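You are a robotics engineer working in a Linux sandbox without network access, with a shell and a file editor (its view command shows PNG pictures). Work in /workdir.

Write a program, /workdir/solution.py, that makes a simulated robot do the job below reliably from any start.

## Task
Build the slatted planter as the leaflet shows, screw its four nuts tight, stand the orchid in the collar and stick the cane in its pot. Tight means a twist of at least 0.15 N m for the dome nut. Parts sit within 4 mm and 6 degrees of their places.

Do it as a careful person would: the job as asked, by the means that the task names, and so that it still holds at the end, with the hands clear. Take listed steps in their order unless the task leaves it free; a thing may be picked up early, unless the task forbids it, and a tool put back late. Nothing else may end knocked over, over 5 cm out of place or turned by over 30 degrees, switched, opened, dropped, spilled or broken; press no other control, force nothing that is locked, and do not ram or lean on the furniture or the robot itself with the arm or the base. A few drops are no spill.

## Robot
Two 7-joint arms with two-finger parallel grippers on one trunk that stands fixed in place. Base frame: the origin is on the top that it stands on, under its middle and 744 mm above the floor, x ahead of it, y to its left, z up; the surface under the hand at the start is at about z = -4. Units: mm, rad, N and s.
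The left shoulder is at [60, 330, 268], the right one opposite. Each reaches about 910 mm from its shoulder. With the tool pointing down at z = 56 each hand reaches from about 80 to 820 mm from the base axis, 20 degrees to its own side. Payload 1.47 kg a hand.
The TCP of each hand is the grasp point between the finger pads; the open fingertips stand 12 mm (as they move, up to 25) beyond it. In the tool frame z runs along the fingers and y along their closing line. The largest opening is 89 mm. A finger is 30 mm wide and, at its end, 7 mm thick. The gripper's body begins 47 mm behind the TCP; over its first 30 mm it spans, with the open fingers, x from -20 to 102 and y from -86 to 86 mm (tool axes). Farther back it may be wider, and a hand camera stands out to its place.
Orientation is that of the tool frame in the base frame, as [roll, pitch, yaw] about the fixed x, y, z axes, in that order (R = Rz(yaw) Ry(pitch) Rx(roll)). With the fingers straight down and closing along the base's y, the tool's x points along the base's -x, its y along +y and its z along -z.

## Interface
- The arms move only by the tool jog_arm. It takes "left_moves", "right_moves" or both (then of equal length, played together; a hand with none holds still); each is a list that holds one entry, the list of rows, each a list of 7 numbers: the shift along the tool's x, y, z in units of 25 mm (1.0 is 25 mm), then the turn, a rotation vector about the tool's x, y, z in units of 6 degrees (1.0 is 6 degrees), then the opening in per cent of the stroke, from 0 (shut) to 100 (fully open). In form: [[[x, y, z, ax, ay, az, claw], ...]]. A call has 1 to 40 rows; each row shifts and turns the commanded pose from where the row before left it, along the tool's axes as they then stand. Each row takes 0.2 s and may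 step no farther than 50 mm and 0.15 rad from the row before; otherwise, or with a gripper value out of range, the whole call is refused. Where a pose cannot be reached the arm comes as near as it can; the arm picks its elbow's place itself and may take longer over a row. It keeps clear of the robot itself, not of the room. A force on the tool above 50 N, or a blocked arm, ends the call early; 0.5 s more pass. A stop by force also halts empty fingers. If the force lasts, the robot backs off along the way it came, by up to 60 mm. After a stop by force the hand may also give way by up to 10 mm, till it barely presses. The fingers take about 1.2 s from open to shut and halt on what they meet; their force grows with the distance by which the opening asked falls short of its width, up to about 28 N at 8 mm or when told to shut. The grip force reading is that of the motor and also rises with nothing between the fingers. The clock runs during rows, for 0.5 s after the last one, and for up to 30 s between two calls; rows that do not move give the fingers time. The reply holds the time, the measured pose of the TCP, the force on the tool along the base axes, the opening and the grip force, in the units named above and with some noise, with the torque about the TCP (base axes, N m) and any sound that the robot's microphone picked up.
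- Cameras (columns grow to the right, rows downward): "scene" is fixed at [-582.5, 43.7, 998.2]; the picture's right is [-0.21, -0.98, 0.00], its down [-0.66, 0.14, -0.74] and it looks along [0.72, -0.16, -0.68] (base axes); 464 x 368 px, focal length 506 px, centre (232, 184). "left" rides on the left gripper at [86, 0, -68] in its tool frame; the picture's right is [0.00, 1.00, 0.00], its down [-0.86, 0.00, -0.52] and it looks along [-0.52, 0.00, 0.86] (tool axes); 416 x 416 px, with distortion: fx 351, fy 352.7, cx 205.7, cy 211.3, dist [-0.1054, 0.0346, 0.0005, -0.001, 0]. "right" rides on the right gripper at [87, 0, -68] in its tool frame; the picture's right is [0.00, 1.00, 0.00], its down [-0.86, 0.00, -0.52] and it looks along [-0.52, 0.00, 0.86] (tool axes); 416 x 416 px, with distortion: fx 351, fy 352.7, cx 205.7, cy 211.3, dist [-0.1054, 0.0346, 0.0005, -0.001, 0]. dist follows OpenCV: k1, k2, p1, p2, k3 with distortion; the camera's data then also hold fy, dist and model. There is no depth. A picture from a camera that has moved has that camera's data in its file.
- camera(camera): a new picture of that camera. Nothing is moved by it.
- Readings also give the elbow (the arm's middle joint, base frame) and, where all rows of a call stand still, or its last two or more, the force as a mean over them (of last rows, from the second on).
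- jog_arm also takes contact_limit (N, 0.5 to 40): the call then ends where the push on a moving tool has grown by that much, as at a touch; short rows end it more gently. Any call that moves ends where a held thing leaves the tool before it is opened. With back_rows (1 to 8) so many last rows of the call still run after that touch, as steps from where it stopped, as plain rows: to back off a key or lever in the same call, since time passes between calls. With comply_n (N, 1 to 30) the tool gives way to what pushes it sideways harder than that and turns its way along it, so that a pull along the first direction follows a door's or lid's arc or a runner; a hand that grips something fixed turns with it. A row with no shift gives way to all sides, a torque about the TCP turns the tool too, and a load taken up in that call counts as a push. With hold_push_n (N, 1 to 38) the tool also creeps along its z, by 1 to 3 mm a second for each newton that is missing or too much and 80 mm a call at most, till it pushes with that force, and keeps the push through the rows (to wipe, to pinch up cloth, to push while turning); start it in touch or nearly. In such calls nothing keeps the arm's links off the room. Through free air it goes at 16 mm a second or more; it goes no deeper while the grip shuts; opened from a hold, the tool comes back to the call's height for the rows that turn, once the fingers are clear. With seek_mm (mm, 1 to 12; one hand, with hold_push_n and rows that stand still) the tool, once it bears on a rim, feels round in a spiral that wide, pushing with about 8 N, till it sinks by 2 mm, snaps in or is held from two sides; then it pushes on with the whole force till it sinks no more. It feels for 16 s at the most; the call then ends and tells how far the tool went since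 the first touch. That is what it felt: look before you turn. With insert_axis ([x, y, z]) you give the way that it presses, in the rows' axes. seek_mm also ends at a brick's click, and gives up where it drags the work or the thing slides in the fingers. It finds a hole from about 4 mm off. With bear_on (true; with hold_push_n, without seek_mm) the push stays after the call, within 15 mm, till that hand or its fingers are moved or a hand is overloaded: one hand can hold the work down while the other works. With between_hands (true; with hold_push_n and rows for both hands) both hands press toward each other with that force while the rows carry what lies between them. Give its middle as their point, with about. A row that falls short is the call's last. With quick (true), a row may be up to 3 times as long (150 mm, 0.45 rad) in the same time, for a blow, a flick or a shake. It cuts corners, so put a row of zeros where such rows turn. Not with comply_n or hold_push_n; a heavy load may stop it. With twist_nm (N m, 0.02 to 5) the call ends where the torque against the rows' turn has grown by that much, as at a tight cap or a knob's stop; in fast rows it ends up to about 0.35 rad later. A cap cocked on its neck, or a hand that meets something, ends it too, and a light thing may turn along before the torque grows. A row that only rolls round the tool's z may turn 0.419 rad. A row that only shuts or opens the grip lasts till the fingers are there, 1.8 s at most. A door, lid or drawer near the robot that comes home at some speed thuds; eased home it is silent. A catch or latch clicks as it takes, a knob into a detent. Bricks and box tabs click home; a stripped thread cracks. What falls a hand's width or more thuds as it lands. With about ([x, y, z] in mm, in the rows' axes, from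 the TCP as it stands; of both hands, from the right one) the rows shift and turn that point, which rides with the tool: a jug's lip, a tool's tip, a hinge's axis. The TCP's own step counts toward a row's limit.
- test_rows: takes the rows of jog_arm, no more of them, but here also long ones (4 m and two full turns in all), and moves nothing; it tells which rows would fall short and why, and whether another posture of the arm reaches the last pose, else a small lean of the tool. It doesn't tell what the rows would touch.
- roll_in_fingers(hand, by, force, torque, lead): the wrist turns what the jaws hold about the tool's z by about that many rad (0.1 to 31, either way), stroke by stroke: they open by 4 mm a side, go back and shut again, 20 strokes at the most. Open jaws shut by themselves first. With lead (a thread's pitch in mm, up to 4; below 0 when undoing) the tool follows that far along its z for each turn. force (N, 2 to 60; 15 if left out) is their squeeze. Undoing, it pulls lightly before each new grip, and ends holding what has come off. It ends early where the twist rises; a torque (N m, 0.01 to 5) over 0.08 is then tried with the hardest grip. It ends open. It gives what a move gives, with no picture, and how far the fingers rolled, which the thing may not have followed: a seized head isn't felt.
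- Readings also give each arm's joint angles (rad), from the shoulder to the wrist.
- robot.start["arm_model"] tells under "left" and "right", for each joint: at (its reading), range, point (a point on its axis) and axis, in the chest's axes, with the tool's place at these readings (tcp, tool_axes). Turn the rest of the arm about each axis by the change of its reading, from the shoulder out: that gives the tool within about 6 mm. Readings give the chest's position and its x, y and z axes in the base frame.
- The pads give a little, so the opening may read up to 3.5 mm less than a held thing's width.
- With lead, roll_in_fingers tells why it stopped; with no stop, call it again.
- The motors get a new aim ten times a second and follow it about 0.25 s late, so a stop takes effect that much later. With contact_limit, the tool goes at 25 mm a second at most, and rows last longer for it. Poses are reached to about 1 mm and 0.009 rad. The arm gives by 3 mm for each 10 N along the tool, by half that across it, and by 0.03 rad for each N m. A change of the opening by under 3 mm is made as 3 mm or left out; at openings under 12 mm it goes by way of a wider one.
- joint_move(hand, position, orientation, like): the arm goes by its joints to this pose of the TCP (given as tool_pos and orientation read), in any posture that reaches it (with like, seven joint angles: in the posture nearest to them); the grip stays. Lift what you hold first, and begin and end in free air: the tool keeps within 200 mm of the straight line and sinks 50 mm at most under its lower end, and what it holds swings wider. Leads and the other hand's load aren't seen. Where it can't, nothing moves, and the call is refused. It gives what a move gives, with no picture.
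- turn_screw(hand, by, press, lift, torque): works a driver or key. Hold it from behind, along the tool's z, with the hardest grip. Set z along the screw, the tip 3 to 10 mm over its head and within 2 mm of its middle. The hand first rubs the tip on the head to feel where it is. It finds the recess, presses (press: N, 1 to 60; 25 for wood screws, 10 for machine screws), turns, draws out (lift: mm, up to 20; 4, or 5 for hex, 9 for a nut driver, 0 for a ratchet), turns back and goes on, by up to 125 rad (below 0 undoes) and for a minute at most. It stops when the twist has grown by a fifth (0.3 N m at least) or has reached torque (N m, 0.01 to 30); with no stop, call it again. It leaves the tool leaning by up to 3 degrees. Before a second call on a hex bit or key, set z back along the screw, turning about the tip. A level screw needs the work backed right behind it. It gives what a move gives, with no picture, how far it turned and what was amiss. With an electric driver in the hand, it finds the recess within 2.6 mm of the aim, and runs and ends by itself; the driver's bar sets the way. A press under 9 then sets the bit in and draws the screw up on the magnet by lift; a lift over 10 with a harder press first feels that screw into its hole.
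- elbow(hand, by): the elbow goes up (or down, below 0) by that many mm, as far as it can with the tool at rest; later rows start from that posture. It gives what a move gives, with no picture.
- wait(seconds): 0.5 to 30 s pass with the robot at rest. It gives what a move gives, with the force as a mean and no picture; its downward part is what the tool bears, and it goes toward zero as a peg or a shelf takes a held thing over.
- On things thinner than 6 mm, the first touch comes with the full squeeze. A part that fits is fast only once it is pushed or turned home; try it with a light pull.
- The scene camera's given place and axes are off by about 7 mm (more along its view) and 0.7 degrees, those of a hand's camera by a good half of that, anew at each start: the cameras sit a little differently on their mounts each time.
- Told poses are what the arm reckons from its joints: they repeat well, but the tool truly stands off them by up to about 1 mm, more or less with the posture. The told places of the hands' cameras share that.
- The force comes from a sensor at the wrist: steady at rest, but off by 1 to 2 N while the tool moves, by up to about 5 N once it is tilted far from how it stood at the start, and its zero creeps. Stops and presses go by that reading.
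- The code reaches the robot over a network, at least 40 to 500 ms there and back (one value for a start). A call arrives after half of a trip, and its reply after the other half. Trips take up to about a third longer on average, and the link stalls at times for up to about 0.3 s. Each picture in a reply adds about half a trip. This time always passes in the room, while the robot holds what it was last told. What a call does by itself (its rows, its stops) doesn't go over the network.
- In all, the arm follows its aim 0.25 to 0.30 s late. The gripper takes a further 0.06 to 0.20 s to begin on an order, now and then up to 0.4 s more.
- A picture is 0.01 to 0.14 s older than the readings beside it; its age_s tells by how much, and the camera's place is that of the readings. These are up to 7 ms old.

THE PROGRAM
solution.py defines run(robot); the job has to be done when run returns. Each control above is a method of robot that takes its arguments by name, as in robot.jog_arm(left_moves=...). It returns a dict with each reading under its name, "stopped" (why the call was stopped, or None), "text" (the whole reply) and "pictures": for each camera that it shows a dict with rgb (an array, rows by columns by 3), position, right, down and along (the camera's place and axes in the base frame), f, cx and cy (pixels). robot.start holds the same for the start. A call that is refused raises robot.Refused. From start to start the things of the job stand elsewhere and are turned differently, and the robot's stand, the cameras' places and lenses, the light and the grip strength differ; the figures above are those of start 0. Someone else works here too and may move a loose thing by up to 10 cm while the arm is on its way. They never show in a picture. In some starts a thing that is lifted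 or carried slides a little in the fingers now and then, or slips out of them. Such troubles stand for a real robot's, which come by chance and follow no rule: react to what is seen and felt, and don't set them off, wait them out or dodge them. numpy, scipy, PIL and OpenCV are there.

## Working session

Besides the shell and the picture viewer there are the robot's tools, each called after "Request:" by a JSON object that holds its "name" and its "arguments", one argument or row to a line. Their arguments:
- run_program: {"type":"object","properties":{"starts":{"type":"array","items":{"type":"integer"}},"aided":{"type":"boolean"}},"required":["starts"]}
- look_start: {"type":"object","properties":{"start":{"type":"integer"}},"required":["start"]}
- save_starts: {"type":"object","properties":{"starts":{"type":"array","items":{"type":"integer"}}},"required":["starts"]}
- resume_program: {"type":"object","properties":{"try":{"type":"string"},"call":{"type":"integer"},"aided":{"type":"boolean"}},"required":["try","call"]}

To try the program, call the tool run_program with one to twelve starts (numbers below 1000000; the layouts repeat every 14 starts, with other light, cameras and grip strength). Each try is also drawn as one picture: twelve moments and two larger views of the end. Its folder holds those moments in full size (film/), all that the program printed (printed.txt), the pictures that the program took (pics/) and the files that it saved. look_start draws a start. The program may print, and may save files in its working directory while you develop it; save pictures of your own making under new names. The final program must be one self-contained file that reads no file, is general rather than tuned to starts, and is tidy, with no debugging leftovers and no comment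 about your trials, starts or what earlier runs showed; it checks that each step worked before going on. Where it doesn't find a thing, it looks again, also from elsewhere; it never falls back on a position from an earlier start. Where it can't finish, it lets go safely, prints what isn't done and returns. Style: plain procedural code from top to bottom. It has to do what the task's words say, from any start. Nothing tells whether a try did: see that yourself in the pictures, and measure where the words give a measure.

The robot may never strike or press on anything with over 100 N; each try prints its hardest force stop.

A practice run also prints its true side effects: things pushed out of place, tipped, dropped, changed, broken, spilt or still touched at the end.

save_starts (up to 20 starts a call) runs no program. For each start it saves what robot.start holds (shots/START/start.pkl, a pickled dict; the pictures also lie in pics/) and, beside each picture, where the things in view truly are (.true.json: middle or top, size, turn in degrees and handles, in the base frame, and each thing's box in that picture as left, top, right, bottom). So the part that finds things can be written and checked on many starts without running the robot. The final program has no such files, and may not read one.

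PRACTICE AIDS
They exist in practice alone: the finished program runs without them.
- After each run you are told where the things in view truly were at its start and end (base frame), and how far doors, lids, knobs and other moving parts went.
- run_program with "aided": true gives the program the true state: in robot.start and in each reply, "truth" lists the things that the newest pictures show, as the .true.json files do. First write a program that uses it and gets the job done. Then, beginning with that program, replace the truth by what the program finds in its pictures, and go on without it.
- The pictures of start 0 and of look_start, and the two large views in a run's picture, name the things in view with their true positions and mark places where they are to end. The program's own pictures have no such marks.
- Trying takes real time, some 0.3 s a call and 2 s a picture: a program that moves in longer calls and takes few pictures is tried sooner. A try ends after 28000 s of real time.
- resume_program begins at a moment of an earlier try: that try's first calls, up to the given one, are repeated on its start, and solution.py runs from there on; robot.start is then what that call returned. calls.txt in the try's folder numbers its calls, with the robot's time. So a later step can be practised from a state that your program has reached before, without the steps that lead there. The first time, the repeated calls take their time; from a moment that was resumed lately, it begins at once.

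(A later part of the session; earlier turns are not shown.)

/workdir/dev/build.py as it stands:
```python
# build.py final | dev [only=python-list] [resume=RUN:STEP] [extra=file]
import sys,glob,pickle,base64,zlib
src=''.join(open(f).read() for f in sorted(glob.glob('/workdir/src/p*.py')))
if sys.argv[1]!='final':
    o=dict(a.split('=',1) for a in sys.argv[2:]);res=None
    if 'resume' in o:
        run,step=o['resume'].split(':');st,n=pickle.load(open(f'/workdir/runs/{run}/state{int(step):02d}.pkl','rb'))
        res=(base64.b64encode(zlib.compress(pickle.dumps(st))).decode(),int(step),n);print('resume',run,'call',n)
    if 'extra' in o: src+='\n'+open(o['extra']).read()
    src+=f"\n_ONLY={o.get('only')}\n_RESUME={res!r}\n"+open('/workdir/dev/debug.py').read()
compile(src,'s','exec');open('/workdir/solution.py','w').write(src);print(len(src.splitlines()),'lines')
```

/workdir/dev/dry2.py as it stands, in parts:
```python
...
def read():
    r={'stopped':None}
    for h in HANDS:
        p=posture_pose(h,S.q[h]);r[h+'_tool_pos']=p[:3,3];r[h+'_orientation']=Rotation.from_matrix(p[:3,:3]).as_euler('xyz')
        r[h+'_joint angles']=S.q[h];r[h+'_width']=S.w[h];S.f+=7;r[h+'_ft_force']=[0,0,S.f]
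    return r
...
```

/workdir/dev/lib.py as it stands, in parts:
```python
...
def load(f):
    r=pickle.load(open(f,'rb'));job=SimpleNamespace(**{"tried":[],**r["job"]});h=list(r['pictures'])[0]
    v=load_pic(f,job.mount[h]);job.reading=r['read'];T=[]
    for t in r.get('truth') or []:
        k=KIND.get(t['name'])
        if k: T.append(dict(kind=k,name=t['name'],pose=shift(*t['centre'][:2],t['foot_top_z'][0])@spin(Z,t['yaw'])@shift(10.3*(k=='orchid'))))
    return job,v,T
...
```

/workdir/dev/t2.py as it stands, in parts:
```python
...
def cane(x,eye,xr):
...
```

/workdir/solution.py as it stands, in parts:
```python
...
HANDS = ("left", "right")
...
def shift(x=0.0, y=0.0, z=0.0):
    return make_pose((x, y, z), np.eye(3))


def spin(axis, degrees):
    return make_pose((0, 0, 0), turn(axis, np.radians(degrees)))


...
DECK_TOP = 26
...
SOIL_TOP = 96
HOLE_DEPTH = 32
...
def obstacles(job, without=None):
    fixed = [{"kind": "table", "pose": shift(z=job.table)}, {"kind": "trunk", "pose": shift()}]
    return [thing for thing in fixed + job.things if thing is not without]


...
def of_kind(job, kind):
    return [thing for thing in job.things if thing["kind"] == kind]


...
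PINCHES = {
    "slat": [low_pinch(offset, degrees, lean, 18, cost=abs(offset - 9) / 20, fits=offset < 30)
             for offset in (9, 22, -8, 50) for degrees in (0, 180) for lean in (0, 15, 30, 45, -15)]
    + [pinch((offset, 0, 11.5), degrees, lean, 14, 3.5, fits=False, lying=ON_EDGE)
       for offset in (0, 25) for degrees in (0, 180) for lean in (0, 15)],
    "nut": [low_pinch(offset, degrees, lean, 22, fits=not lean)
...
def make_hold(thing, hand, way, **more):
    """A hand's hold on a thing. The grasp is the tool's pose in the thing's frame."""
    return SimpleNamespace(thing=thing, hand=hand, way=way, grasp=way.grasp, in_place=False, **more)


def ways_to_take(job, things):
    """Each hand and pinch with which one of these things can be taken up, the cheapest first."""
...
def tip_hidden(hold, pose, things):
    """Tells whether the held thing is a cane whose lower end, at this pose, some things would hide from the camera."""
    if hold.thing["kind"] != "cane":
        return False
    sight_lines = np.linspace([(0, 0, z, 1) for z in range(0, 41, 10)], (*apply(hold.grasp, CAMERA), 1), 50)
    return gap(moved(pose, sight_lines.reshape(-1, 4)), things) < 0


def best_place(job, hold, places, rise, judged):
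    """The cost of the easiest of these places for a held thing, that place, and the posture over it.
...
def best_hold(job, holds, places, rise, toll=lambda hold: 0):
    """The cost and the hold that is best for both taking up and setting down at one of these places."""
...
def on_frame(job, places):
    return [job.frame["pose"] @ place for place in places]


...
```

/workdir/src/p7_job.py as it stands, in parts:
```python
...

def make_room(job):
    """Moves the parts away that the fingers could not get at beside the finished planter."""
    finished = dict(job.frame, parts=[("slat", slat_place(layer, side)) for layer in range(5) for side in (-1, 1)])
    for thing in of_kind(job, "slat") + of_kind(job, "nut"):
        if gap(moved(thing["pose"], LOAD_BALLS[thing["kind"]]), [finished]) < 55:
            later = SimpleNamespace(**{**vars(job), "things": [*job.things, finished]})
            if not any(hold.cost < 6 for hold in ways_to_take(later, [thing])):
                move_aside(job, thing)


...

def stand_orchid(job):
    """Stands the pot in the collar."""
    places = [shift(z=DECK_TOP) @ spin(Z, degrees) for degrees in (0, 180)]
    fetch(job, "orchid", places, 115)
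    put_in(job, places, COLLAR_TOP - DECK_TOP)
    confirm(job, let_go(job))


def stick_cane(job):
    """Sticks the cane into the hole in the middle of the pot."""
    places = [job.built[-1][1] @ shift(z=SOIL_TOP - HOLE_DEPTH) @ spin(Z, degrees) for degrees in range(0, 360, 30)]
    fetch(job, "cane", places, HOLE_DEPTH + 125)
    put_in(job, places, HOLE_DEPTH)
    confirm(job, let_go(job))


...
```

```bash
cd /workdir; grep -c "DEV HOOKS" solution.py; sed -n '/^STEP 16/,/^Trouble/p' runs/035_start116/printed.txt | sed '/^Trouble/q' | grep -E "^  #|NEWPOS" | tail -9 | cut -c1-175; grep -m3 -n "sightings cane 0" runs/035_start116/printed.txt | cut -c1-120; cat > dev/t95.py <<'E'
exec(open('/workdir/dev/lib.py').read())
seen=set()
for sf in sorted(glob.glob('runs/0[23]*/state15.pkl'))[::-1]:
    run=sf.split('/')[1];lay=int(run.split('start')[1])%14
    job=SimpleNamespace(**{'tried':[],**pickle.load(open(sf,'rb'))[0]})
    if len(job.built)<14 or (lay in seen and lay!=4): continue
    seen.add(lay);n=pickle.load(open(sf,'rb'))[1]
    job.reading=pickle.load(open([f for f in sorted(glob.glob(f'runs/{run}/v*.pkl')) if int(f[-8:-4])<=n][-1],'rb'))['read'];job.frame['parts']=job.built
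    out=[];t=time.process_time()
    for d in(0,180):
        pl=shift(z=DECK_TOP)@spin(Z,d);toll=lambda h:0 if h.way.fits else np.inf
        co=best_hold(job,ways_to_take(job,of_kind(job,'orchid')),on_frame(job,[pl]),115,toll)[0]
        job.built.append(('orchid',pl))
        places=on_frame(job,[pl@shift(z=SOIL_TOP-HOLE_DEPTH)@spin(Z,k) for k in range(0,360,30)])
        c,h=best_hold(job,ways_to_take(job,of_kind(job,'cane')),places,HOLE_DEPTH+125,toll)
        b=h and tip_hidden(h,shift(z=52)@best_place(job,h,places,157,{})[1],obstacles(job,h.thing))
        job.built.pop();out.append('orchid %.1f cane %.1f %s'%(co,c,'BLIND' if b else ''))
    print(lay,run,' | '.join(out),'%.0fs'%(time.process_time()-t))
E
python3 dev/t95.py | sort -n
```

```text
0
  #115 257s jog_a l [857.1 193.3 136.2] F [0.1, 0.7, -0.1] oF0 M [-0.09, -0.02, -0.05] q7 -2.112 w 29.6 0.0 q  {'contact_limit': 5}  
  #116 259s jog_a l [857.  193.3 136. ] F [0.1, 0.8, -0.1] oF0 M [-0.08, -0.02, -0.05] q7 -2.112 w 14.1 27.7 q    
  #117 261s jog_a l [857.7 195.4 190.5] F [0.3, 0.6, -0.3] oF0 M [-0.06, 0.0, -0.03] q7 -2.175 w 14.1 28.2 q    
  #118 pic
  #119 264s joint l [834.  151.8 219.2] F [0.2, 0.1, -0.2] oF0 M [-0.01, 0.01, -0.02] q7 -1.616 w 14.1 28.0 q [ 0.34  0.96 -0.09  0.82 -0.28  0.94 -1.62]   
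  #120 265s joint l [804.1 110.6 247.2] F [0.4, 0.5, 0.0] oF0 M [-0.07, 0.04, -0.04] q7 -1.061 w 14.1 27.8 q [ 0.4   0.83 -0.12  0.95 -0.15  0.93 -1.06]   
  #121 267s joint l [728.7  40.2 299.9] F [0.6, 0.4, -0.2] oF-0 M [-0.06, 0.04, -0.05] q7 0.086 w 14.1 28.0 q [ 0.48  0.56 -0.09  1.23  0.03  0.89  0.09]   
  #122 269s joint l [683.4  11.2 325.7] F [1.0, 0.6, 0.6] oF-0 M [-0.09, 0.16, -0.08] q7 0.695 w 0.0 23.1 q [ 0.49  0.53 -0.06  1.15  0.11  1.1   0.69]  STOP stopped (left han
  NEWPOS orchid cane [565.0, 4.0, 30.0] -99.0 94 [14.0, 14.0, 130.0]
381:  sightings cane 0.40(85,-921,84) 0.40(157,-900,108) 0.36(154,-813,-123) [11.2s]
933:  sightings cane 0.37(787,-462,-55) 0.37(799,-462,-76) 0.36(622,-669,-82) 0.36(625,-699,94) 0.36(625,-687,96) [12.4s
940:  sightings cane 0.42(598,-870,-98) 0.41(601,-843,-94) 0.39(604,-819,-94) 0.36(604,-798,-91) [12.7s]
1 026_start57 orchid 2.4 cane 1.1  | orchid 3.2 cane 1.2  2s
2 030_start86 orchid 1.9 cane 0.8  | orchid 2.4 cane 0.8  2s
3 026_start59 orchid 1.8 cane 0.9  | orchid 1.8 cane 0.7  3s
4 020_start32 orchid inf cane 2.4  | orchid inf cane 4.9 BLIND 1s
4 023_start46 orchid inf cane 2.4  | orchid inf cane 4.9 BLIND 1s
4 026_start60 orchid inf cane 2.4  | orchid inf cane 4.8 BLIND 1s
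4 030_start88 orchid inf cane 2.3  | orchid inf cane 4.8 BLIND 1s
5 030_start89 orchid 1.9 cane 0.7  | orchid 2.0 cane 0.8  2s
6 030_start76 orchid 1.8 cane 0.9  | orchid 3.3 cane 0.9  2s
7 030_start77 orchid 2.7 cane 1.3  | orchid 1.8 cane 1.1  2s
8 030_start78 orchid 2.1 cane 0.8  | orchid 1.9 cane 0.7  3s
9 030_start79 orchid 2.3 cane 1.1  | orchid 2.2 cane 1.0  2s
10 030_start80 orchid 2.5 cane 0.9  | orchid 1.7 cane 0.7  2s
11 030_start81 orchid 2.1 cane 0.7  | orchid 2.2 cane 0.8  2s
12 026_start54 orchid 2.1 cane 1.0  | orchid 2.0 cane 0.9  3s
13 030_start83 orchid inf cane 0.8  | orchid 1.9 cane 0.7  3s
```

```bash
cd /workdir; python3 - <<'E'
def rep(f,a,b):
    s=open(f).read();assert s.count(a)==1,(f,a,s.count(a));open(f,'w').write(s.replace(a,b))
f='src/p7_job.py'
rep(f,'''def make_room(job):''','''def foresee(job, thing):
    """The job as it would stand with one more thing in the way."""
    return SimpleNamespace(**{**vars(job), "things": [*job.things, thing]})


def make_room(job):''')
rep(f,'''            later = SimpleNamespace(**{**vars(job), "things": [*job.things, finished]})
            if not any(hold.cost < 6 for hold in ways_to_take(later, [thing])):
''','''            if not any(hold.cost < 6 for hold in ways_to_take(foresee(job, finished), [thing])):
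''')
rep(f,'''def stand_orchid(job):
    """Stands the pot in the collar."""
    places = [shift(z=DECK_TOP) @ spin(Z, degrees) for degrees in (0, 180)]
''','''def cane_places(orchid_place):
    return [orchid_place @ shift(z=SOIL_TOP - HOLE_DEPTH) @ spin(Z, degrees) for degrees in range(0, 360, 30)]


def cane_cost(job, orchid_place):
    """The cost of sticking the cane in with the orchid at a place; it is infinite if no hand can stand it there."""
    orchid = {"kind": "orchid", "pose": job.frame["pose"] @ orchid_place}
    holds = [make_hold(orchid, hand, way) for hand in HANDS for way in PINCHES["orchid"] if way.fits]
    if all(best_place(job, hold, [orchid["pose"]], 115, {})[0] == np.inf for hold in holds):
        return np.inf
    holds = [hold for hold in ways_to_take(job, of_kind(job, "cane")) if hold.way.fits]
    return best_hold(foresee(job, orchid), holds, cane_places(orchid["pose"]), HOLE_DEPTH + 125)[0]


def stand_orchid(job):
    """Stands the pot in the collar, such a way round that the flowers do not hinder the cane."""
    places = [shift(z=DECK_TOP) @ spin(Z, degrees) for degrees in (0, 180)]
    costs = [cane_cost(job, place) for place in places]
    places = [place for place, cost in zip(places, costs) if cost <= min(costs) + 1.5]
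''')
rep(f,'''    places = [job.built[-1][1] @ shift(z=SOIL_TOP - HOLE_DEPTH) @ spin(Z, degrees) for degrees in range(0, 360, 30)]
''','''    places = cane_places(job.built[-1][1])
''')
s=open('dev/t95.py').read();s=s[:s.index("    for d in(0,180)")]+"    print(lay,np.round([cane_cost(job,shift(z=DECK_TOP)@spin(Z,d)) for d in(0,180)],1),'%.0fs'%(time.process_time()-t))\n";open('dev/t96.py','w').write(s)
E
python3 dev/t96.py | sort -n | tr '\n' ';'; echo; python3 dev/build.py final; awk 'length>120' solution.py; grep -c -E "DEV HOOKS|pickle|PROBE" solution.py; cp solution.py solution_036.py; cp -r src src_bak10; python3 -c "import solution"
```

```text
1 [1.1 1.2] 1s;2 [0.8 0.8] 1s;3 [0.9 0.7] 2s;4 [2.3 4.8] 0s;4 [2.4 4.8] 0s;4 [2.4 4.9] 0s;4 [2.4 4.9] 0s;5 [0.7 0.8] 1s;6 [0.9 0.9] 1s;7 [1.3 1.1] 1s;8 [0.8 0.7] 1s;9 [1.1 1. ] 1s;10 [0.9 0.7] 1s;11 [0.7 0.8] 1s;12 [1.  0.9] 1s;13 [0.8 0.7] 2s;
1986 lines
0
```

Request:
{"name": "run_program", "arguments": {
  "starts": [130,120,123,126,128,131,144,147,150,153,158,174]
}}

```text
start 130: the program ran to its end; ended at 1438 s after 721 calls; force stops 0; side effects: none; picture: runs/036_start130/film.png
truly, at the start (base frame, mm): planter frame middle [544.0, -59.0, 49.0], turned 115.0 degrees; dark slat middle [335.0, -119.0, 4.0], turned 162.0 degrees; dark slat middle [481.0, 124.0, 4.0], turned 136.0 degrees; pale slat middle [739.0, 230.0, 4.0], turned 102.0 degrees; pale slat middle [670.0, -7.0, 4.0], turned 100.0 degrees; dark slat middle [250.0, 87.0, 4.0], turned 98.0 degrees; dark slat middle [218.0, 245.0, 4.0], turned -118.0 degrees; pale slat middle [634.0, 171.0, 4.0], turned -79.0 degrees; pale slat middle [813.0, -10.0, 4.0], turned -105.0 degrees; dark slat middle [111.0, -90.0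, 4.0], turned 110.0 degrees; dark slat middle [189.0, -9.0, 4.0], turned 88.0 degrees; potted orchid middle [844.0, 320.0, 100.0], turned 41.0 degrees; orchid cane middle [874.0, 201.0, 66.0], turned 27.0 degrees; dome nut middle [190.0, 139.0, 6.0], turned 0.0 degrees; dome nut middle [528.0, 241.0, 6.0], turned 164.0 degrees; dome nut middle [373.0, 136.0, 6.0], turned 54.0 degrees
truly, at the end (base frame, mm): planter frame middle [546.0, -56.0, 49.0], turned 115.0 degrees; dark slat middle [522.0, -5.0, 30.0], turned -154.0 degrees; dark slat middle [570.0, -106.0, 30.0], turned 25.0 degrees; pale slat middle [597.0, -33.0, 71.0], turned -64.0 degrees; pale slat middle [597.0, -32.0, 44.0], turned 115.0 degrees; dark slat middle [571.0, -107.0, 58.0], turned 25.0 degrees; dark slat middle [522.0, -6.0, 85.0], turned -155.0 degrees; pale slat middle [495.0, -80.0, 44.0], turned -65.0 degrees; pale slat middle [496.0, -81.0, 71.0], turned -65.0 degrees; dark slat middle [570.0, -107.0, 85.0], turned -154.0 degrees; dark slat middle [522.0, -6.0, 58.0], turned -155.0 degrees; potted orchid middle [551.0, -64.0, 126.0], turned 116.0 degrees; orchid cane middle [546.0, -56.0, 152.0], turned -69.0 degrees; dome nut middle [519.0, -131.0, 101.0], turned -72.0 degrees; dome nut middle [572.0, 18.0, 101.0], turned 175.0 degrees; dome nut middle [620.0, -83.0, 101.0], turned 13.0 degrees
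The planter is finished.

start 120: the program ran to its end; ended at 1374 s after 746 calls; force stops 0; side effects: none; picture: runs/036_start120/film.png
truly, at the start (base frame, mm): planter frame middle [467.0, -45.0, 43.0], turned 158.0 degrees; dark slat middle [190.0, 140.0, -3.0], turned -35.0 degrees; dark slat middle [372.0, 144.0, -3.0], turned -103.0 degrees; pale slat middle [247.0, -138.0, -3.0], turned -178.0 degrees; pale slat middle [475.0, -253.0, -3.0], turned 36.0 degrees; dark slat middle [236.0, -22.0, -3.0], turned -76.0 degrees; dark slat middle [256.0, 383.0, -3.0], turned 112.0 degrees; pale slat middle [343.0, -514.0, -3.0], turned 13.0 degrees; pale slat middle [207.0, -320.0, -3.0], turned -55.0 degrees; dark slat middle [557.0, 282.0, -3.0], turned 95.0 degrees; dark slat middle [449.0, 368.0, -3.0], turned -178.0 degrees; potted orchid middle [526.0, -403.0, 93.0], turned -166.0 degrees; orchid cane middle [324.0, -397.0, 59.0], turned -84.0 degrees; dome nut middle [309.0, 38.0, -1.0], turned 85.0 degrees; dome nut middle [325.0, -51.0, -1.0], turned 53.0 degrees; dome nut middle [337.0, 422.0, -1.0], turned -101.0 degrees
truly, at the end (base frame, mm): planter frame middle [471.0, -47.0, 43.0], turned 157.0 degrees; dark slat middle [420.0, -25.0, 51.0], turned -113.0 degrees; dark slat middle [419.0, -25.0, 23.0], turned -113.0 degrees; pale slat middle [493.0, 4.0, 65.0], turned 157.0 degrees; pale slat middle [492.0, 5.0, 37.0], turned -22.0 degrees; dark slat middle [522.0, -68.0, 23.0], turned -113.0 degrees; dark slat middle [522.0, -69.0, 79.0], turned 68.0 degrees; pale slat middle [450.0, -99.0, 37.0], turned -23.0 degrees; pale slat middle [449.0, -98.0, 65.0], turned -22.0 degrees; dark slat middle [419.0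, -26.0, 79.0], turned 67.0 degrees; dark slat middle [522.0, -69.0, 51.0], turned 68.0 degrees; dome nut middle [440.0, 27.0, 95.0], turned -7.0 degrees; dome nut middle [397.0, -77.0, 95.0], turned 110.0 degrees; dome nut middle [544.0, -16.0, 95.0], turned -37.0 degrees
The planter is finished.

start 123: the program ran to its end; ended at 1399 s after 646 calls; force stops 0; side effects: none; picture: runs/036_start123/film.png
truly, at the start (base frame, mm): planter frame middle [378.0, -192.0, 51.0], turned -98.0 degrees; dark slat middle [229.0, -169.0, 6.0], turned 91.0 degrees; dark slat middle [328.0, 15.0, 6.0], turned 2.0 degrees; pale slat middle [317.0, -320.0, 6.0], turned 6.0 degrees; pale slat middle [344.0, -615.0, 6.0], turned 23.0 degrees; dark slat middle [363.0, -62.0, 6.0], turned -23.0 degrees; dark slat middle [315.0, 87.0, 6.0], turned -7.0 degrees; pale slat middle [313.0, -389.0, 6.0], turned -1.0 degrees; pale slat middle [184.0, -428.0, 6.0], turned -2.0 degrees; dark slat middle [310.0, 134.0, 6.0], turned 0.0 degrees; dark slat middle [148.0, 96.0, 6.0], turned -140.0 degrees; potted orchid middle [571.0, -575.0, 102.0], turned 167.0 degrees; orchid cane middle [414.0, -521.0, 68.0], turned -100.0 degrees; dome nut middle [486.0, 43.0, 8.0], turned -162.0 degrees; dome nut middle [491.0, -283.0, 8.0], turned 140.0 degrees; dome nut middle [511.0, -18.0, 8.0], turned -177.0 degrees
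truly, at the end (base frame, mm): planter frame middle [381.0, -192.0, 51.0], turned -99.0 degrees; dark slat middle [373.0, -248.0, 32.0], turned 171.0 degrees; dark slat middle [391.0, -137.0, 32.0], turned 171.0 degrees; pale slat middle [437.0, -201.0, 73.0], turned -99.0 degrees; pale slat middle [437.0, -201.0, 46.0], turned 81.0 degrees; dark slat middle [373.0, -248.0, 87.0], turned -9.0 degrees; dark slat middle [373.0, -248.0, 60.0], turned 171.0 degrees; pale slat middle [326.0, -184.0, 46.0], turned 81.0 degrees; pale slat middle [327.0, -184.0, 73.0], turned -99.0 degrees; dark slat middle [391.0, -137.0, 87.0], turned -9.0 degrees; dark slat middle [391.0, -137.0, 60.0], turned 171.0 degrees; potted orchid middle [379.0, -203.0, 128.0], turned 78.0 degrees; orchid cane middle [380.0, -193.0, 154.0], turned 11.0 degrees; dome nut middle [428.0, -256.0, 103.0], turned 126.0 degrees; dome nut middle [335.0, -128.0, 103.0], turned 155.0 degrees; dome nut middle [317.0, -239.0, 103.0], turned 144.0 degrees
The planter is finished.

start 126: the program ran to its end; ended at 1999 s after 803 calls; force stops 0; side effects: none; picture: runs/036_start126/film.png
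truly, at the start (base frame, mm): planter frame middle [486.0, -164.0, 47.0], turned -51.0 degrees; dark slat middle [375.0, -366.0, 1.0], turned -36.0 degrees; dark slat middle [383.0, -76.0, 1.0], turned 54.0 degrees; pale slat middle [526.0, -286.0, 1.0], turned 45.0 degrees; pale slat middle [575.0, -302.0, 1.0], turned 49.0 degrees; dark slat middle [410.0, 71.0, 1.0], turned -43.0 degrees; dark slat middle [206.0, 164.0, 1.0], turned -126.0 degrees; pale slat middle [553.0, -468.0, 1.0], turned 48.0 degrees; pale slat middle [617.0, -526.0, 1.0], turned 36.0 degrees; dark slat middle [264.0, -76.0, 1.0], turned 30.0 degrees; dark slat middle [101.0, -62.0, 1.0], turned 38.0 degrees; potted orchid middle [793.0, -323.0, 97.0], turned -6.0 degrees; orchid cane middle [755.0, -454.0, 63.0], turned -53.0 degrees; dome nut middle [204.0, -236.0, 3.0], turned 156.0 degrees; dome nut middle [349.0, 70.0, 3.0], turned -63.0 degrees; dome nut middle [512.0, -16.0, 3.0], turned 173.0 degrees
truly, at the end (base frame, mm): planter frame middle [489.0, -166.0, 47.0], turned -53.0 degrees; dark slat middle [523.0, -211.0, 27.0], turned 37.0 degrees; dark slat middle [455.0, -122.0, 27.0], turned 37.0 degrees; pale slat middle [444.0, -200.0, 69.0], turned 127.0 degrees; pale slat middle [534.0, -133.0, 69.0], turned -52.0 degrees; dark slat middle [523.0, -211.0, 55.0], turned -142.0 degrees; dark slat middle [455.0, -122.0, 83.0], turned -143.0 degrees; pale slat middle [445.0, -200.0, 41.0], turned -53.0 degrees; pale slat middle [533.0, -133.0, 41.0], turned -53.0 degrees; dark slat middle [456.0, -122.0, 55.0], turned 37.0 degrees; dark slat middle [522.0, -211.0, 83.0], turned -142.0 degrees; potted orchid middle [483.0, -160.0, 123.0], turned -53.0 degrees; orchid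 cane middle [490.0, -169.0, 149.0], turned 16.0 degrees; dome nut middle [410.0, -156.0, 99.0], turned 144.0 degrees; dome nut middle [499.0, -88.0, 99.0], turned -79.0 degrees; dome nut middle [567.0, -177.0, 99.0], turned -81.0 degrees
Trouble with a nut: stopped in row 6 (left hand): the held thing left the tool; the commanded pose is now the measured one
Trouble with a nut: stopped in row 6 (left hand): the held thing left the tool; the commanded pose is now the measured one
Trouble with the cane: the arm fell short
The planter is finished.

start 128: the program ran to its end; ended at 1622 s after 741 calls; force stops 0; side effects: none; picture: runs/036_start128/film.png
truly, at the start (base frame, mm): planter frame middle [242.0, -114.0, 51.0], turned 106.0 degrees; dark slat middle [248.0, 11.0, 5.0], turned -174.0 degrees; dark slat middle [328.0, 54.0, 5.0], turned 1.0 degrees; pale slat middle [314.0, -291.0, 5.0], turned 32.0 degrees; pale slat middle [428.0, -63.0, 5.0], turned 104.0 degrees; dark slat middle [323.0, 113.0, 5.0], turned -178.0 degrees; dark slat middle [326.0, 165.0, 5.0], turned 0.0 degrees; pale slat middle [338.0, -386.0, 5.0], turned -178.0 degrees; pale slat middle [561.0, -436.0, 5.0], turned -10.0 degrees; dark slat middle [253.0, 221.0, 5.0], turned 18.0 degrees; dark slat middle [528.0, 168.0, 5.0], turned 176.0 degrees; potted orchid middle [467.0, -325.0, 101.0], turned -90.0 degrees; orchid cane middle [345.0, -537.0, 67.0], turned -111.0 degrees; dome nut middle [366.0, 11.0, 7.0], turned -110.0 degrees; dome nut middle [547.0, 121.0, 7.0], turned 101.0 degrees; dome nut middle [370.0, -132.0, 7.0], turned -40.0 degrees
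truly, at the end (base frame, mm): planter frame middle [244.0, -118.0, 51.0], turned 105.0 degrees; dark slat middle [259.0, -173.0, 87.0], turned -165.0 degrees; dark slat middle [230.0, -64.0, 87.0], turned -165.0 degrees; pale slat middle [190.0, -133.0, 45.0], turned 105.0 degrees; pale slat middle [298.0, -103.0, 45.0], turned 106.0 degrees; dark slat middle [230.0, -64.0, 59.0], turned -165.0 degrees; dark slat middle [259.0, -173.0, 31.0], turned 15.0 degrees; pale slat middle [191.0, -133.0, 73.0], turned 105.0 degrees; pale slat middle [298.0, -104.0, 73.0], turned 105.0 degrees; dark slat middle [259.0, -172.0, 59.0], turned 15.0 degrees; dark slat middle [229.0, -64.0, 31.0], turned -165.0 degrees; potted orchid middle [467.0, -325.0, 101.0], turned -90.0 degrees; orchid cane middle [345.0, -537.0, 67.0], turned -111.0 degrees; dome nut middle [205.0, -187.0, 103.0], turned -167.0 degrees; dome nut middle [313.0, -157.0, 103.0], turned 50.0 degrees; dome nut middle [346.0, -135.0, 9.0], turned -135.0 degrees
Trouble with a slat of layer 1: the slat cannot be brought to its place
Trouble with a nut: stopped (left hand): the held thing left the tool; the commanded pose is now the measured one
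Trouble with a nut: no nut is within reach
Trouble with a nut: no nut is within reach
Trouble with a nut: no nut is within reach
Trouble with a nut: no nut is within reach
Trouble with a nut: no nut is within reach
Not done: a nut, the orchid, the cane

start 131: the program ran to its end; ended at 1583 s after 737 calls; force stops 0; side effects: none; picture: runs/036_start131/film.png
truly, at the start (base frame, mm): planter frame middle [427.0, -111.0, 50.0], turned 91.0 degrees; dark slat middle [406.0, 241.0, 4.0], turned -91.0 degrees; dark slat middle [563.0, -101.0, 4.0], turned -84.0 degrees; pale slat middle [298.0, -317.0, 4.0], turned 136.0 degrees; pale slat middle [674.0, -448.0, 4.0], turned -8.0 degrees; dark slat middle [261.0, 346.0, 4.0], turned -162.0 degrees; dark slat middle [527.0, 261.0, 4.0], turned -106.0 degrees; pale slat middle [168.0, -459.0, 4.0], turned -112.0 degrees; pale slat middle [395.0, -402.0, 4.0], turned 0.0 degrees; dark slat middle [342.0, 75.0, 4.0], turned 116.0 degrees; potted orchid middle [468.0, -286.0, 100.0], turned 102.0 degrees; orchid cane middle [432.0, -537.0, 66.0], turned -57.0 degrees; dome nut middle [259.0, -208.0, 6.0], turned 37.0 degrees; dome nut middle [231.0, -160.0, 6.0], turned -42.0 degrees; dome nut middle [462.0, 131.0, 6.0], turned -14.0 degrees; dome nut middle [522.0, 55.0, 6.0], turned -116.0 degrees
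truly, at the end (base frame, mm): planter frame middle [432.0, -111.0, 50.0], turned 90.0 degrees; dark slat middle [432.0, -56.0, 30.0], turned -180.0 degrees; dark slat middle [432.0, -168.0, 86.0], turned 180.0 degrees; pale slat middle [488.0, -112.0, 72.0], turned -90.0 degrees; pale slat middle [488.0, -111.0, 44.0], turned 90.0 degrees; dark slat middle [431.0, -56.0, 86.0], turned 180.0 degrees; dark slat middle [432.0, -56.0, 58.0], turned 180.0 degrees; pale slat middle [376.0, -112.0, 72.0], turned 90.0 degrees; pale slat middle [376.0, -112.0, 44.0], turned 90.0 degrees; dark slat middle [432.0, -167.0, 30.0], turned 0.0 degrees; dark slat middle [432.0, -167.0, 58.0], turned 180.0 degrees; potted orchid middle [432.0, -121.0, 126.0], turned 90.0 degrees; orchid cane middle [432.0, -111.0, 152.0], turned 66.0 degrees; dome nut middle [376.0, -55.0, 102.0], turned 89.0 degrees; dome nut middle [375.0, -167.0, 102.0], turned -77.0 degrees; dome nut middle [487.0, -168.0, 102.0], turned -154.0 degrees
The planter is finished.

start 144: the program ran to its end; ended at 1961 s after 1047 calls; force stops 0; side effects: none; picture: runs/036_start144/film.png
truly, at the start (base frame, mm): planter frame middle [544.0, -59.0, 49.0], turned 115.0 degrees; dark slat middle [335.0, -119.0, 4.0], turned 162.0 degrees; dark slat middle [481.0, 124.0, 4.0], turned 136.0 degrees; pale slat middle [739.0, 230.0, 4.0], turned 102.0 degrees; pale slat middle [670.0, -7.0, 4.0], turned 100.0 degrees; dark slat middle [250.0, 87.0, 4.0], turned 98.0 degrees; dark slat middle [218.0, 245.0, 4.0], turned -118.0 degrees; pale slat middle [634.0, 171.0, 4.0], turned -79.0 degrees; pale slat middle [813.0, -10.0, 4.0], turned -105.0 degrees; dark slat middle [111.0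, -90.0, 4.0], turned 110.0 degrees; dark slat middle [189.0, -9.0, 4.0], turned 88.0 degrees; potted orchid middle [844.0, 320.0, 100.0], turned 41.0 degrees; orchid cane middle [874.0, 201.0, 66.0], turned 27.0 degrees; dome nut middle [190.0, 139.0, 6.0], turned 0.0 degrees; dome nut middle [528.0, 241.0, 6.0], turned 164.0 degrees; dome nut middle [373.0, 136.0, 6.0], turned 54.0 degrees
truly, at the end (base frame, mm): planter frame middle [548.0, -58.0, 49.0], turned 115.0 degrees; dark slat middle [524.0, -7.0, 29.0], turned -155.0 degrees; dark slat middle [573.0, -108.0, 29.0], turned 25.0 degrees; pale slat middle [600.0, -34.0, 71.0], turned -65.0 degrees; pale slat middle [599.0, -34.0, 43.0], turned 115.0 degrees; dark slat middle [573.0, -108.0, 57.0], turned -155.0 degrees; dark slat middle [525.0, -7.0, 85.0], turned -155.0 degrees; pale slat middle [498.0, -82.0, 43.0], turned -65.0 degrees; pale slat middle [498.0, -81.0, 71.0], turned -65.0 degrees; dark slat middle [573.0, -108.0, 85.0], turned -155.0 degrees; dark slat middle [525.0, -7.0, 57.0], turned -155.0 degrees; potted orchid middle [553.0, -66.0, 126.0], turned 116.0 degrees; orchid cane middle [548.0, -55.0, 152.0], turned -74.0 degrees; dome nut middle [521.0, -132.0, 101.0], turned -70.0 degrees; dome nut middle [575.0, 17.0, 101.0], turned -149.0 degrees; dome nut middle [623.0, -85.0, 101.0], turned 12.0 degrees
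Trouble with a slat of layer 3: stopped in row 6 (left hand): the held thing left the tool; the commanded pose is now the measured one
Trouble with a slat of layer 3: stopped (left hand): the held thing left the tool; the commanded pose is now the measured one
Trouble with a nut: stopped in row 6 (left hand): the held thing left the tool; the commanded pose is now the measured one
Trouble with a nut: the nut does not go into its place
The planter is finished.

start 147: the program ran to its end; ended at 1567 s after 721 calls; force stops 0; side effects: none; picture: runs/036_start147/film.png
truly, at the start (base frame, mm): planter frame middle [332.0, -203.0, 50.0], turned 0.0 degrees; dark slat middle [205.0, -6.0, 4.0], turned -27.0 degrees; dark slat middle [291.0, 50.0, 4.0], turned -2.0 degrees; pale slat middle [192.0, -142.0, 4.0], turned 83.0 degrees; pale slat middle [243.0, -302.0, 4.0], turned -6.0 degrees; dark slat middle [314.0, 325.0, 4.0], turned 174.0 degrees; dark slat middle [426.0, -86.0, 4.0], turned -23.0 degrees; pale slat middle [222.0, -340.0, 4.0], turned -5.0 degrees; pale slat middle [218.0, -428.0, 4.0], turned -24.0 degrees; dark slat middle [519.0, 168.0, 4.0], turned -34.0 degrees; dark slat middle [204.0, 285.0, 4.0], turned 159.0 degrees; potted orchid middle [446.0, -465.0, 100.0], turned 55.0 degrees; orchid cane middle [189.0, -514.0, 66.0], turned -114.0 degrees; dome nut middle [276.0, 129.0, 6.0], turned 44.0 degrees; dome nut middle [464.0, 258.0, 6.0], turned -163.0 degrees; dome nut middle [611.0, 85.0, 6.0], turned 83.0 degrees
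truly, at the end (base frame, mm): planter frame middle [334.0, -204.0, 50.0], turned -1.0 degrees; dark slat middle [278.0, -204.0, 58.0], turned -91.0 degrees; dark slat middle [278.0, -203.0, 30.0], turned -91.0 degrees; pale slat middle [333.0, -261.0, 44.0], turned 179.0 degrees; pale slat middle [335.0, -149.0, 72.0], turned -1.0 degrees; dark slat middle [390.0, -205.0, 58.0], turned -91.0 degrees; dark slat middle [390.0, -205.0, 86.0], turned -91.0 degrees; pale slat middle [333.0, -261.0, 72.0], turned -1.0 degrees; pale slat middle [336.0, -148.0, 44.0], turned -1.0 degrees; dark slat middle [390.0, -206.0, 30.0], turned 89.0 degrees; dark slat middle [279.0, -203.0, 86.0], turned -91.0 degrees; potted orchid middle [324.0, -205.0, 126.0], turned -1.0 degrees; orchid cane middle [333.0, -203.0, 152.0], turned -54.0 degrees; dome nut middle [389.0, -261.0, 102.0], turned 61.0 degrees; dome nut middle [279.0, -147.0, 102.0], turned 132.0 degrees; dome nut middle [391.0, -149.0, 102.0], turned -76.0 degrees
Trouble with a nut: stopped (left hand): the held thing left the tool; the commanded pose is now the measured one
The planter is finished.

start 150: the program ran to its end; ended at 1406 s after 693 calls; force stops 0; side effects: none; picture: runs/036_start150/film.png
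truly, at the start (base frame, mm): planter frame middle [328.0, -191.0, 51.0], turned 176.0 degrees; dark slat middle [346.0, -52.0, 5.0], turned -5.0 degrees; dark slat middle [485.0, -183.0, 5.0], turned 90.0 degrees; pale slat middle [310.0, -301.0, 5.0], turned -3.0 degrees; pale slat middle [350.0, -369.0, 5.0], turned 177.0 degrees; dark slat middle [383.0, 85.0, 5.0], turned -13.0 degrees; dark slat middle [479.0, 244.0, 5.0], turned -83.0 degrees; pale slat middle [313.0, -625.0, 5.0], turned 3.0 degrees; pale slat middle [180.0, -371.0, 5.0], turned 64.0 degrees; dark slat middle [213.0, 99.0, 5.0], turned -133.0 degrees; dark slat middle [279.0, 265.0, 5.0], turned -171.0 degrees; potted orchid middle [471.0, -550.0, 101.0], turned -88.0 degrees; orchid cane middle [336.0, -519.0, 67.0], turned -98.0 degrees; dome nut middle [452.0, -297.0, 7.0], turned -87.0 degrees; dome nut middle [485.0, -73.0, 7.0], turned 164.0 degrees; dome nut middle [589.0, 61.0, 7.0], turned -122.0 degrees
truly, at the end (base frame, mm): planter frame middle [331.0, -195.0, 51.0], turned 175.0 degrees; dark slat middle [275.0, -192.0, 59.0], turned -94.0 degrees; dark slat middle [387.0, -200.0, 59.0], turned 86.0 degrees; pale slat middle [335.0, -140.0, 45.0], turned -4.0 degrees; pale slat middle [336.0, -140.0, 73.0], turned 176.0 degrees; dark slat middle [275.0, -191.0, 31.0], turned -95.0 degrees; dark slat middle [387.0, -200.0, 31.0], turned -94.0 degrees; pale slat middle [327.0, -252.0, 45.0], turned -4.0 degrees; pale slat middle [326.0, -252.0, 73.0], turned -4.0 degrees; dark slat middle [275.0, -192.0, 87.0], turned 86.0 degrees; dark slat middle [387.0, -200.0, 87.0], turned 86.0 degrees; potted orchid middle [322.0, -194.0, 127.0], turned -10.0 degrees; orchid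 cane middle [330.0, -194.0, 153.0], turned -75.0 degrees; dome nut middle [382.0, -256.0, 103.0], turned -6.0 degrees; dome nut middle [391.0, -144.0, 103.0], turned -123.0 degrees; dome nut middle [270.0, -247.0, 103.0], turned -111.0 degrees
The planter is finished.

start 153: the program ran to its end; ended at 1436 s after 675 calls; force stops 0; side effects: none; picture: runs/036_start153/film.png
truly, at the start (base frame, mm): planter frame middle [351.0, 247.0, 47.0], turned -92.0 degrees; dark slat middle [329.0, 369.0, 1.0], turned -6.0 degrees; dark slat middle [327.0, 421.0, 1.0], turned -4.0 degrees; pale slat middle [438.0, 45.0, 1.0], turned 22.0 degrees; pale slat middle [172.0, 229.0, 1.0], turned -81.0 degrees; dark slat middle [423.0, 657.0, 1.0], turned -65.0 degrees; dark slat middle [369.0, 526.0, 1.0], turned 4.0 degrees; pale slat middle [136.0, 67.0, 1.0], turned 13.0 degrees; pale slat middle [334.0, -39.0, 1.0], turned -3.0 degrees; dark slat middle [353.0, 481.0, 1.0], turned -4.0 degrees; dark slat middle [248.0, 620.0, 1.0], turned -100.0 degrees; potted orchid middle [553.0, -62.0, 97.0], turned 11.0 degrees; orchid cane middle [387.0, -127.0, 63.0], turned -84.0 degrees; dome nut middle [470.0, 220.0, 3.0], turned -91.0 degrees; dome nut middle [529.0, 523.0, 3.0], turned 35.0 degrees; dome nut middle [483.0, 280.0, 3.0], turned -128.0 degrees
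truly, at the end (base frame, mm): planter frame middle [352.0, 251.0, 47.0], turned -91.0 degrees; dark slat middle [354.0, 307.0, 27.0], turned -1.0 degrees; dark slat middle [352.0, 195.0, 55.0], turned 179.0 degrees; pale slat middle [409.0, 251.0, 41.0], turned -91.0 degrees; pale slat middle [297.0, 252.0, 69.0], turned -91.0 degrees; dark slat middle [352.0, 195.0, 27.0], turned 179.0 degrees; dark slat middle [353.0, 306.0, 83.0], turned 179.0 degrees; pale slat middle [409.0, 251.0, 69.0], turned -91.0 degrees; pale slat middle [297.0, 252.0, 41.0], turned 89.0 degrees; dark slat middle [352.0, 195.0, 83.0], turned -1.0 degrees; dark slat middle [353.0, 307.0, 55.0], turned 180.0 degrees; potted orchid middle [353.0, 259.0, 123.0], turned -90.0 degrees; orchid cane middle [353.0, 249.0, 149.0], turned -80.0 degrees; dome nut middle [408.0, 194.0, 99.0], turned -125.0 degrees; dome nut middle [296.0, 195.0, 99.0], turned 121.0 degrees; dome nut middle [297.0, 307.0, 99.0], turned 10.0 degrees
Trouble with a nut: stopped in row 6 (right hand): the held thing left the tool; the commanded pose is now the measured one
The planter is finished.

start 158: the program ran to its end; ended at 1988 s after 912 calls; force stops 0; side effects: none; picture: runs/036_start158/film.png
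truly, at the start (base frame, mm): planter frame middle [544.0, -59.0, 48.0], turned 115.0 degrees; dark slat middle [335.0, -119.0, 3.0], turned 162.0 degrees; dark slat middle [481.0, 124.0, 3.0], turned 136.0 degrees; pale slat middle [739.0, 230.0, 3.0], turned 102.0 degrees; pale slat middle [670.0, -7.0, 3.0], turned 100.0 degrees; dark slat middle [250.0, 87.0, 3.0], turned 98.0 degrees; dark slat middle [218.0, 245.0, 3.0], turned -118.0 degrees; pale slat middle [634.0, 171.0, 3.0], turned -79.0 degrees; pale slat middle [813.0, -10.0, 3.0], turned -105.0 degrees; dark slat middle [111.0, -90.0, 3.0], turned 110.0 degrees; dark slat middle [189.0, -9.0, 3.0], turned 88.0 degrees; potted orchid middle [844.0, 320.0, 99.0], turned 41.0 degrees; orchid cane middle [874.0, 201.0, 65.0], turned 27.0 degrees; dome nut middle [190.0, 139.0, 5.0], turned 0.0 degrees; dome nut middle [528.0, 241.0, 5.0], turned 164.0 degrees; dome nut middle [373.0, 136.0, 5.0], turned 54.0 degrees
truly, at the end (base frame, mm): planter frame middle [547.0, -60.0, 48.0], turned 116.0 degrees; dark slat middle [523.0, -10.0, 29.0], turned -154.0 degrees; dark slat middle [572.0, -111.0, 29.0], turned 26.0 degrees; pale slat middle [598.0, -36.0, 71.0], turned 116.0 degrees; pale slat middle [598.0, -35.0, 43.0], turned -64.0 degrees; dark slat middle [572.0, -111.0, 57.0], turned -154.0 degrees; dark slat middle [523.0, -10.0, 85.0], turned -154.0 degrees; pale slat middle [497.0, -84.0, 43.0], turned -64.0 degrees; pale slat middle [497.0, -85.0, 71.0], turned -64.0 degrees; dark slat middle [572.0, -111.0, 85.0], turned -154.0 degrees; dark slat middle [523.0, -10.0, 57.0], turned -154.0 degrees; potted orchid middle [552.0, -68.0, 125.0], turned 115.0 degrees; orchid cane middle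 [549.0, -61.0, 151.0], turned 113.0 degrees; dome nut middle [521.0, -135.0, 101.0], turned -74.0 degrees; dome nut middle [573.0, 15.0, 101.0], turned -149.0 degrees; dome nut middle [622.0, -86.0, 101.0], turned 13.0 degrees
Trouble with a slat of layer 2: stopped in row 6 (right hand): the held thing left the tool; the commanded pose is now the measured one
Trouble with a nut: the nut does not go into its place
Trouble with the cane: stopped (left hand): the held thing left the tool; the commanded pose is now the measured one
The planter is finished.

start 174: the program ran to its end; ended at 1557 s after 812 calls; force stops 0; side effects: none; picture: runs/036_start174/film.png
truly, at the start (base frame, mm): planter frame middle [259.0, -313.0, 47.0], turned -94.0 degrees; dark slat middle [577.0, -39.0, 1.0], turned -144.0 degrees; dark slat middle [136.0, -98.0, 1.0], turned -64.0 degrees; pale slat middle [383.0, -394.0, 1.0], turned -110.0 degrees; pale slat middle [264.0, -479.0, 1.0], turned -8.0 degrees; dark slat middle [462.0, 82.0, 1.0], turned 167.0 degrees; dark slat middle [208.0, 25.0, 1.0], turned -55.0 degrees; pale slat middle [-3.0, -608.0, 1.0], turned -84.0 degrees; pale slat middle [59.0, -480.0, 1.0], turned 19.0 degrees; dark slat middle [273.0, -189.0, 1.0], turned -22.0 degrees; dark slat middle [321.0, 192.0, 1.0], turned -39.0 degrees; potted orchid middle [307.0, -631.0, 97.0], turned -5.0 degrees; orchid cane middle [183.0, -640.0, 63.0], turned -103.0 degrees; dome nut middle [427.0, -207.0, 3.0], turned 20.0 degrees; dome nut middle [384.0, -58.0, 3.0], turned -42.0 degrees; dome nut middle [447.0, -100.0, 3.0], turned 18.0 degrees
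truly, at the end (base frame, mm): planter frame middle [282.0, -242.0, 47.0], turned -94.0 degrees; dark slat middle [278.0, -297.0, 27.0], turned 176.0 degrees; dark slat middle [286.0, -186.0, 83.0], turned -4.0 degrees; pale slat middle [227.0, -238.0, 41.0], turned -94.0 degrees; pale slat middle [338.0, -246.0, 41.0], turned 85.0 degrees; dark slat middle [286.0, -186.0, 27.0], turned 176.0 degrees; dark slat middle [277.0, -297.0, 55.0], turned 176.0 degrees; pale slat middle [338.0, -246.0, 69.0], turned -94.0 degrees; pale slat middle [227.0, -238.0, 69.0], turned -94.0 degrees; dark slat middle [278.0, -298.0, 83.0], turned 176.0 degrees; dark slat middle [286.0, -186.0, 55.0], turned -4.0 degrees; potted orchid middle [281.0, -251.0, 123.0], turned 85.0 degrees; orchid cane middle [281.0, -240.0, 149.0], turned 42.0 degrees; dome nut middle [230.0, -182.0, 99.0], turned 146.0 degrees; dome nut middle [222.0, -294.0, 99.0], turned -28.0 degrees; dome nut middle [342.0, -190.0, 99.0], turned 13.0 degrees
The planter is finished.
```

```bash
cd /workdir; cmp solution.py runs/036_start174/solution.py && echo "solution.py = tested file"; python3 - <<'E'
import glob,cv2,json,numpy as np
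num=lambda f:int(f.split('/')[-1].split('_')[0]);ims=[]
for s in (130,120,123,126,128,131,144,147,150,153,158,174):
    fs=sorted(glob.glob(f'runs/036_start{s}/pics/*t.png'),key=num);f=fs[-1]
    if s==128:
        def off(f):
            p=json.load(open(f[:-3]+'json'));d=np.array([346,-135,9])-p['position'];n=np.linalg.norm(d);return n+3000*(1-d@p['along']/n)
        f=min(fs[-20:],key=off)
    im=np.ascontiguousarray(cv2.imread(f)[::-1,::-1]);cv2.putText(im,str(s),(5,30),0,1,(0,255,255),2);ims.append(cv2.resize(im,(320,320)))
cv2.imwrite('dev/v036.png',np.vstack([np.hstack(ims[i:i+4]) for i in (0,4,8)]))
a=np.radians(105);d=np.array([346-244,-135+118]);print('128 nut in frame axes',np.round([d@(np.cos(a),np.sin(a)),d@(-np.sin(a),np.cos(a))]))
E
```

```text
solution.py = tested file
128 nut in frame axes [-43. -94.]
```

View /workdir/dev/v036.png

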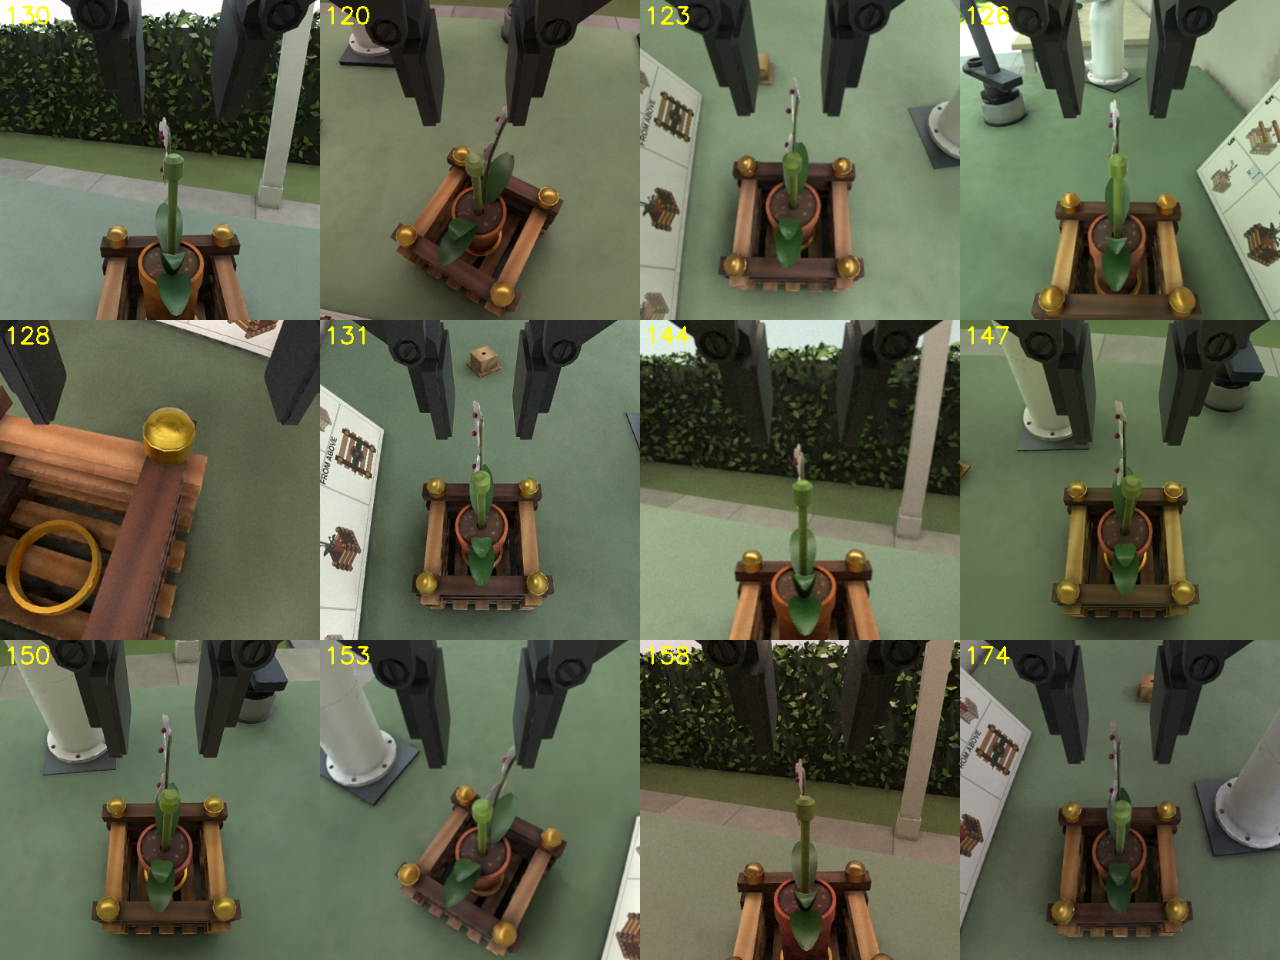

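```bash
cd /workdir; python3 - <<'E'
import glob,cv2,json,numpy as np
num=lambda f:int(f.split('/')[-1].split('_')[0]);ims=[]
N=np.array([(520,-132,101),(573,17,101),(621,-85,101),(473,-31,101)])
for s in (130,144,158):
    for f in sorted(glob.glob(f'runs/036_start{s}/pics/*t.png'),key=num)[::-1]:
        p=json.load(open(f[:-3]+'json'));d=N-p['position'];z=d@p['along']
        if (z>0).all() and max(abs(d@p['right']/z).max(),abs(d@p['down']/z).max())<.55 and (d@p['down']/z).max()<.17: break
    im=np.ascontiguousarray(cv2.imread(f)[::-1,::-1]);cv2.putText(im,str(s),(5,30),0,1,(0,255,255),2);ims.append(cv2.resize(im,(330,330)))
cv2.imwrite('dev/v036b.png',np.hstack(ims))
E
cmp solution.py solution_036.py && echo final
```

```text
final
```

View /workdir/dev/v036b.png

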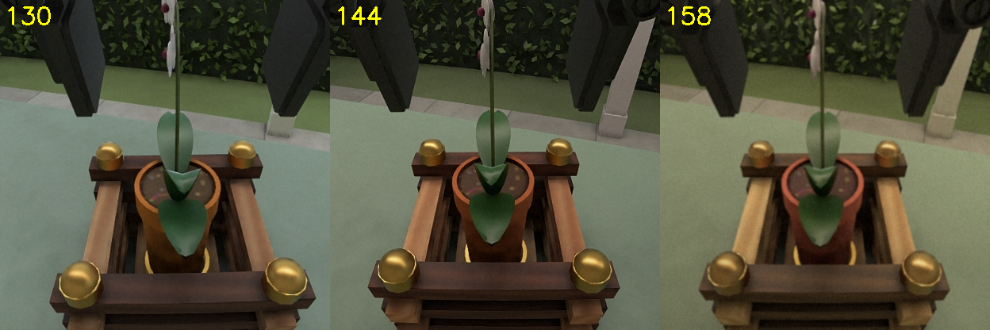

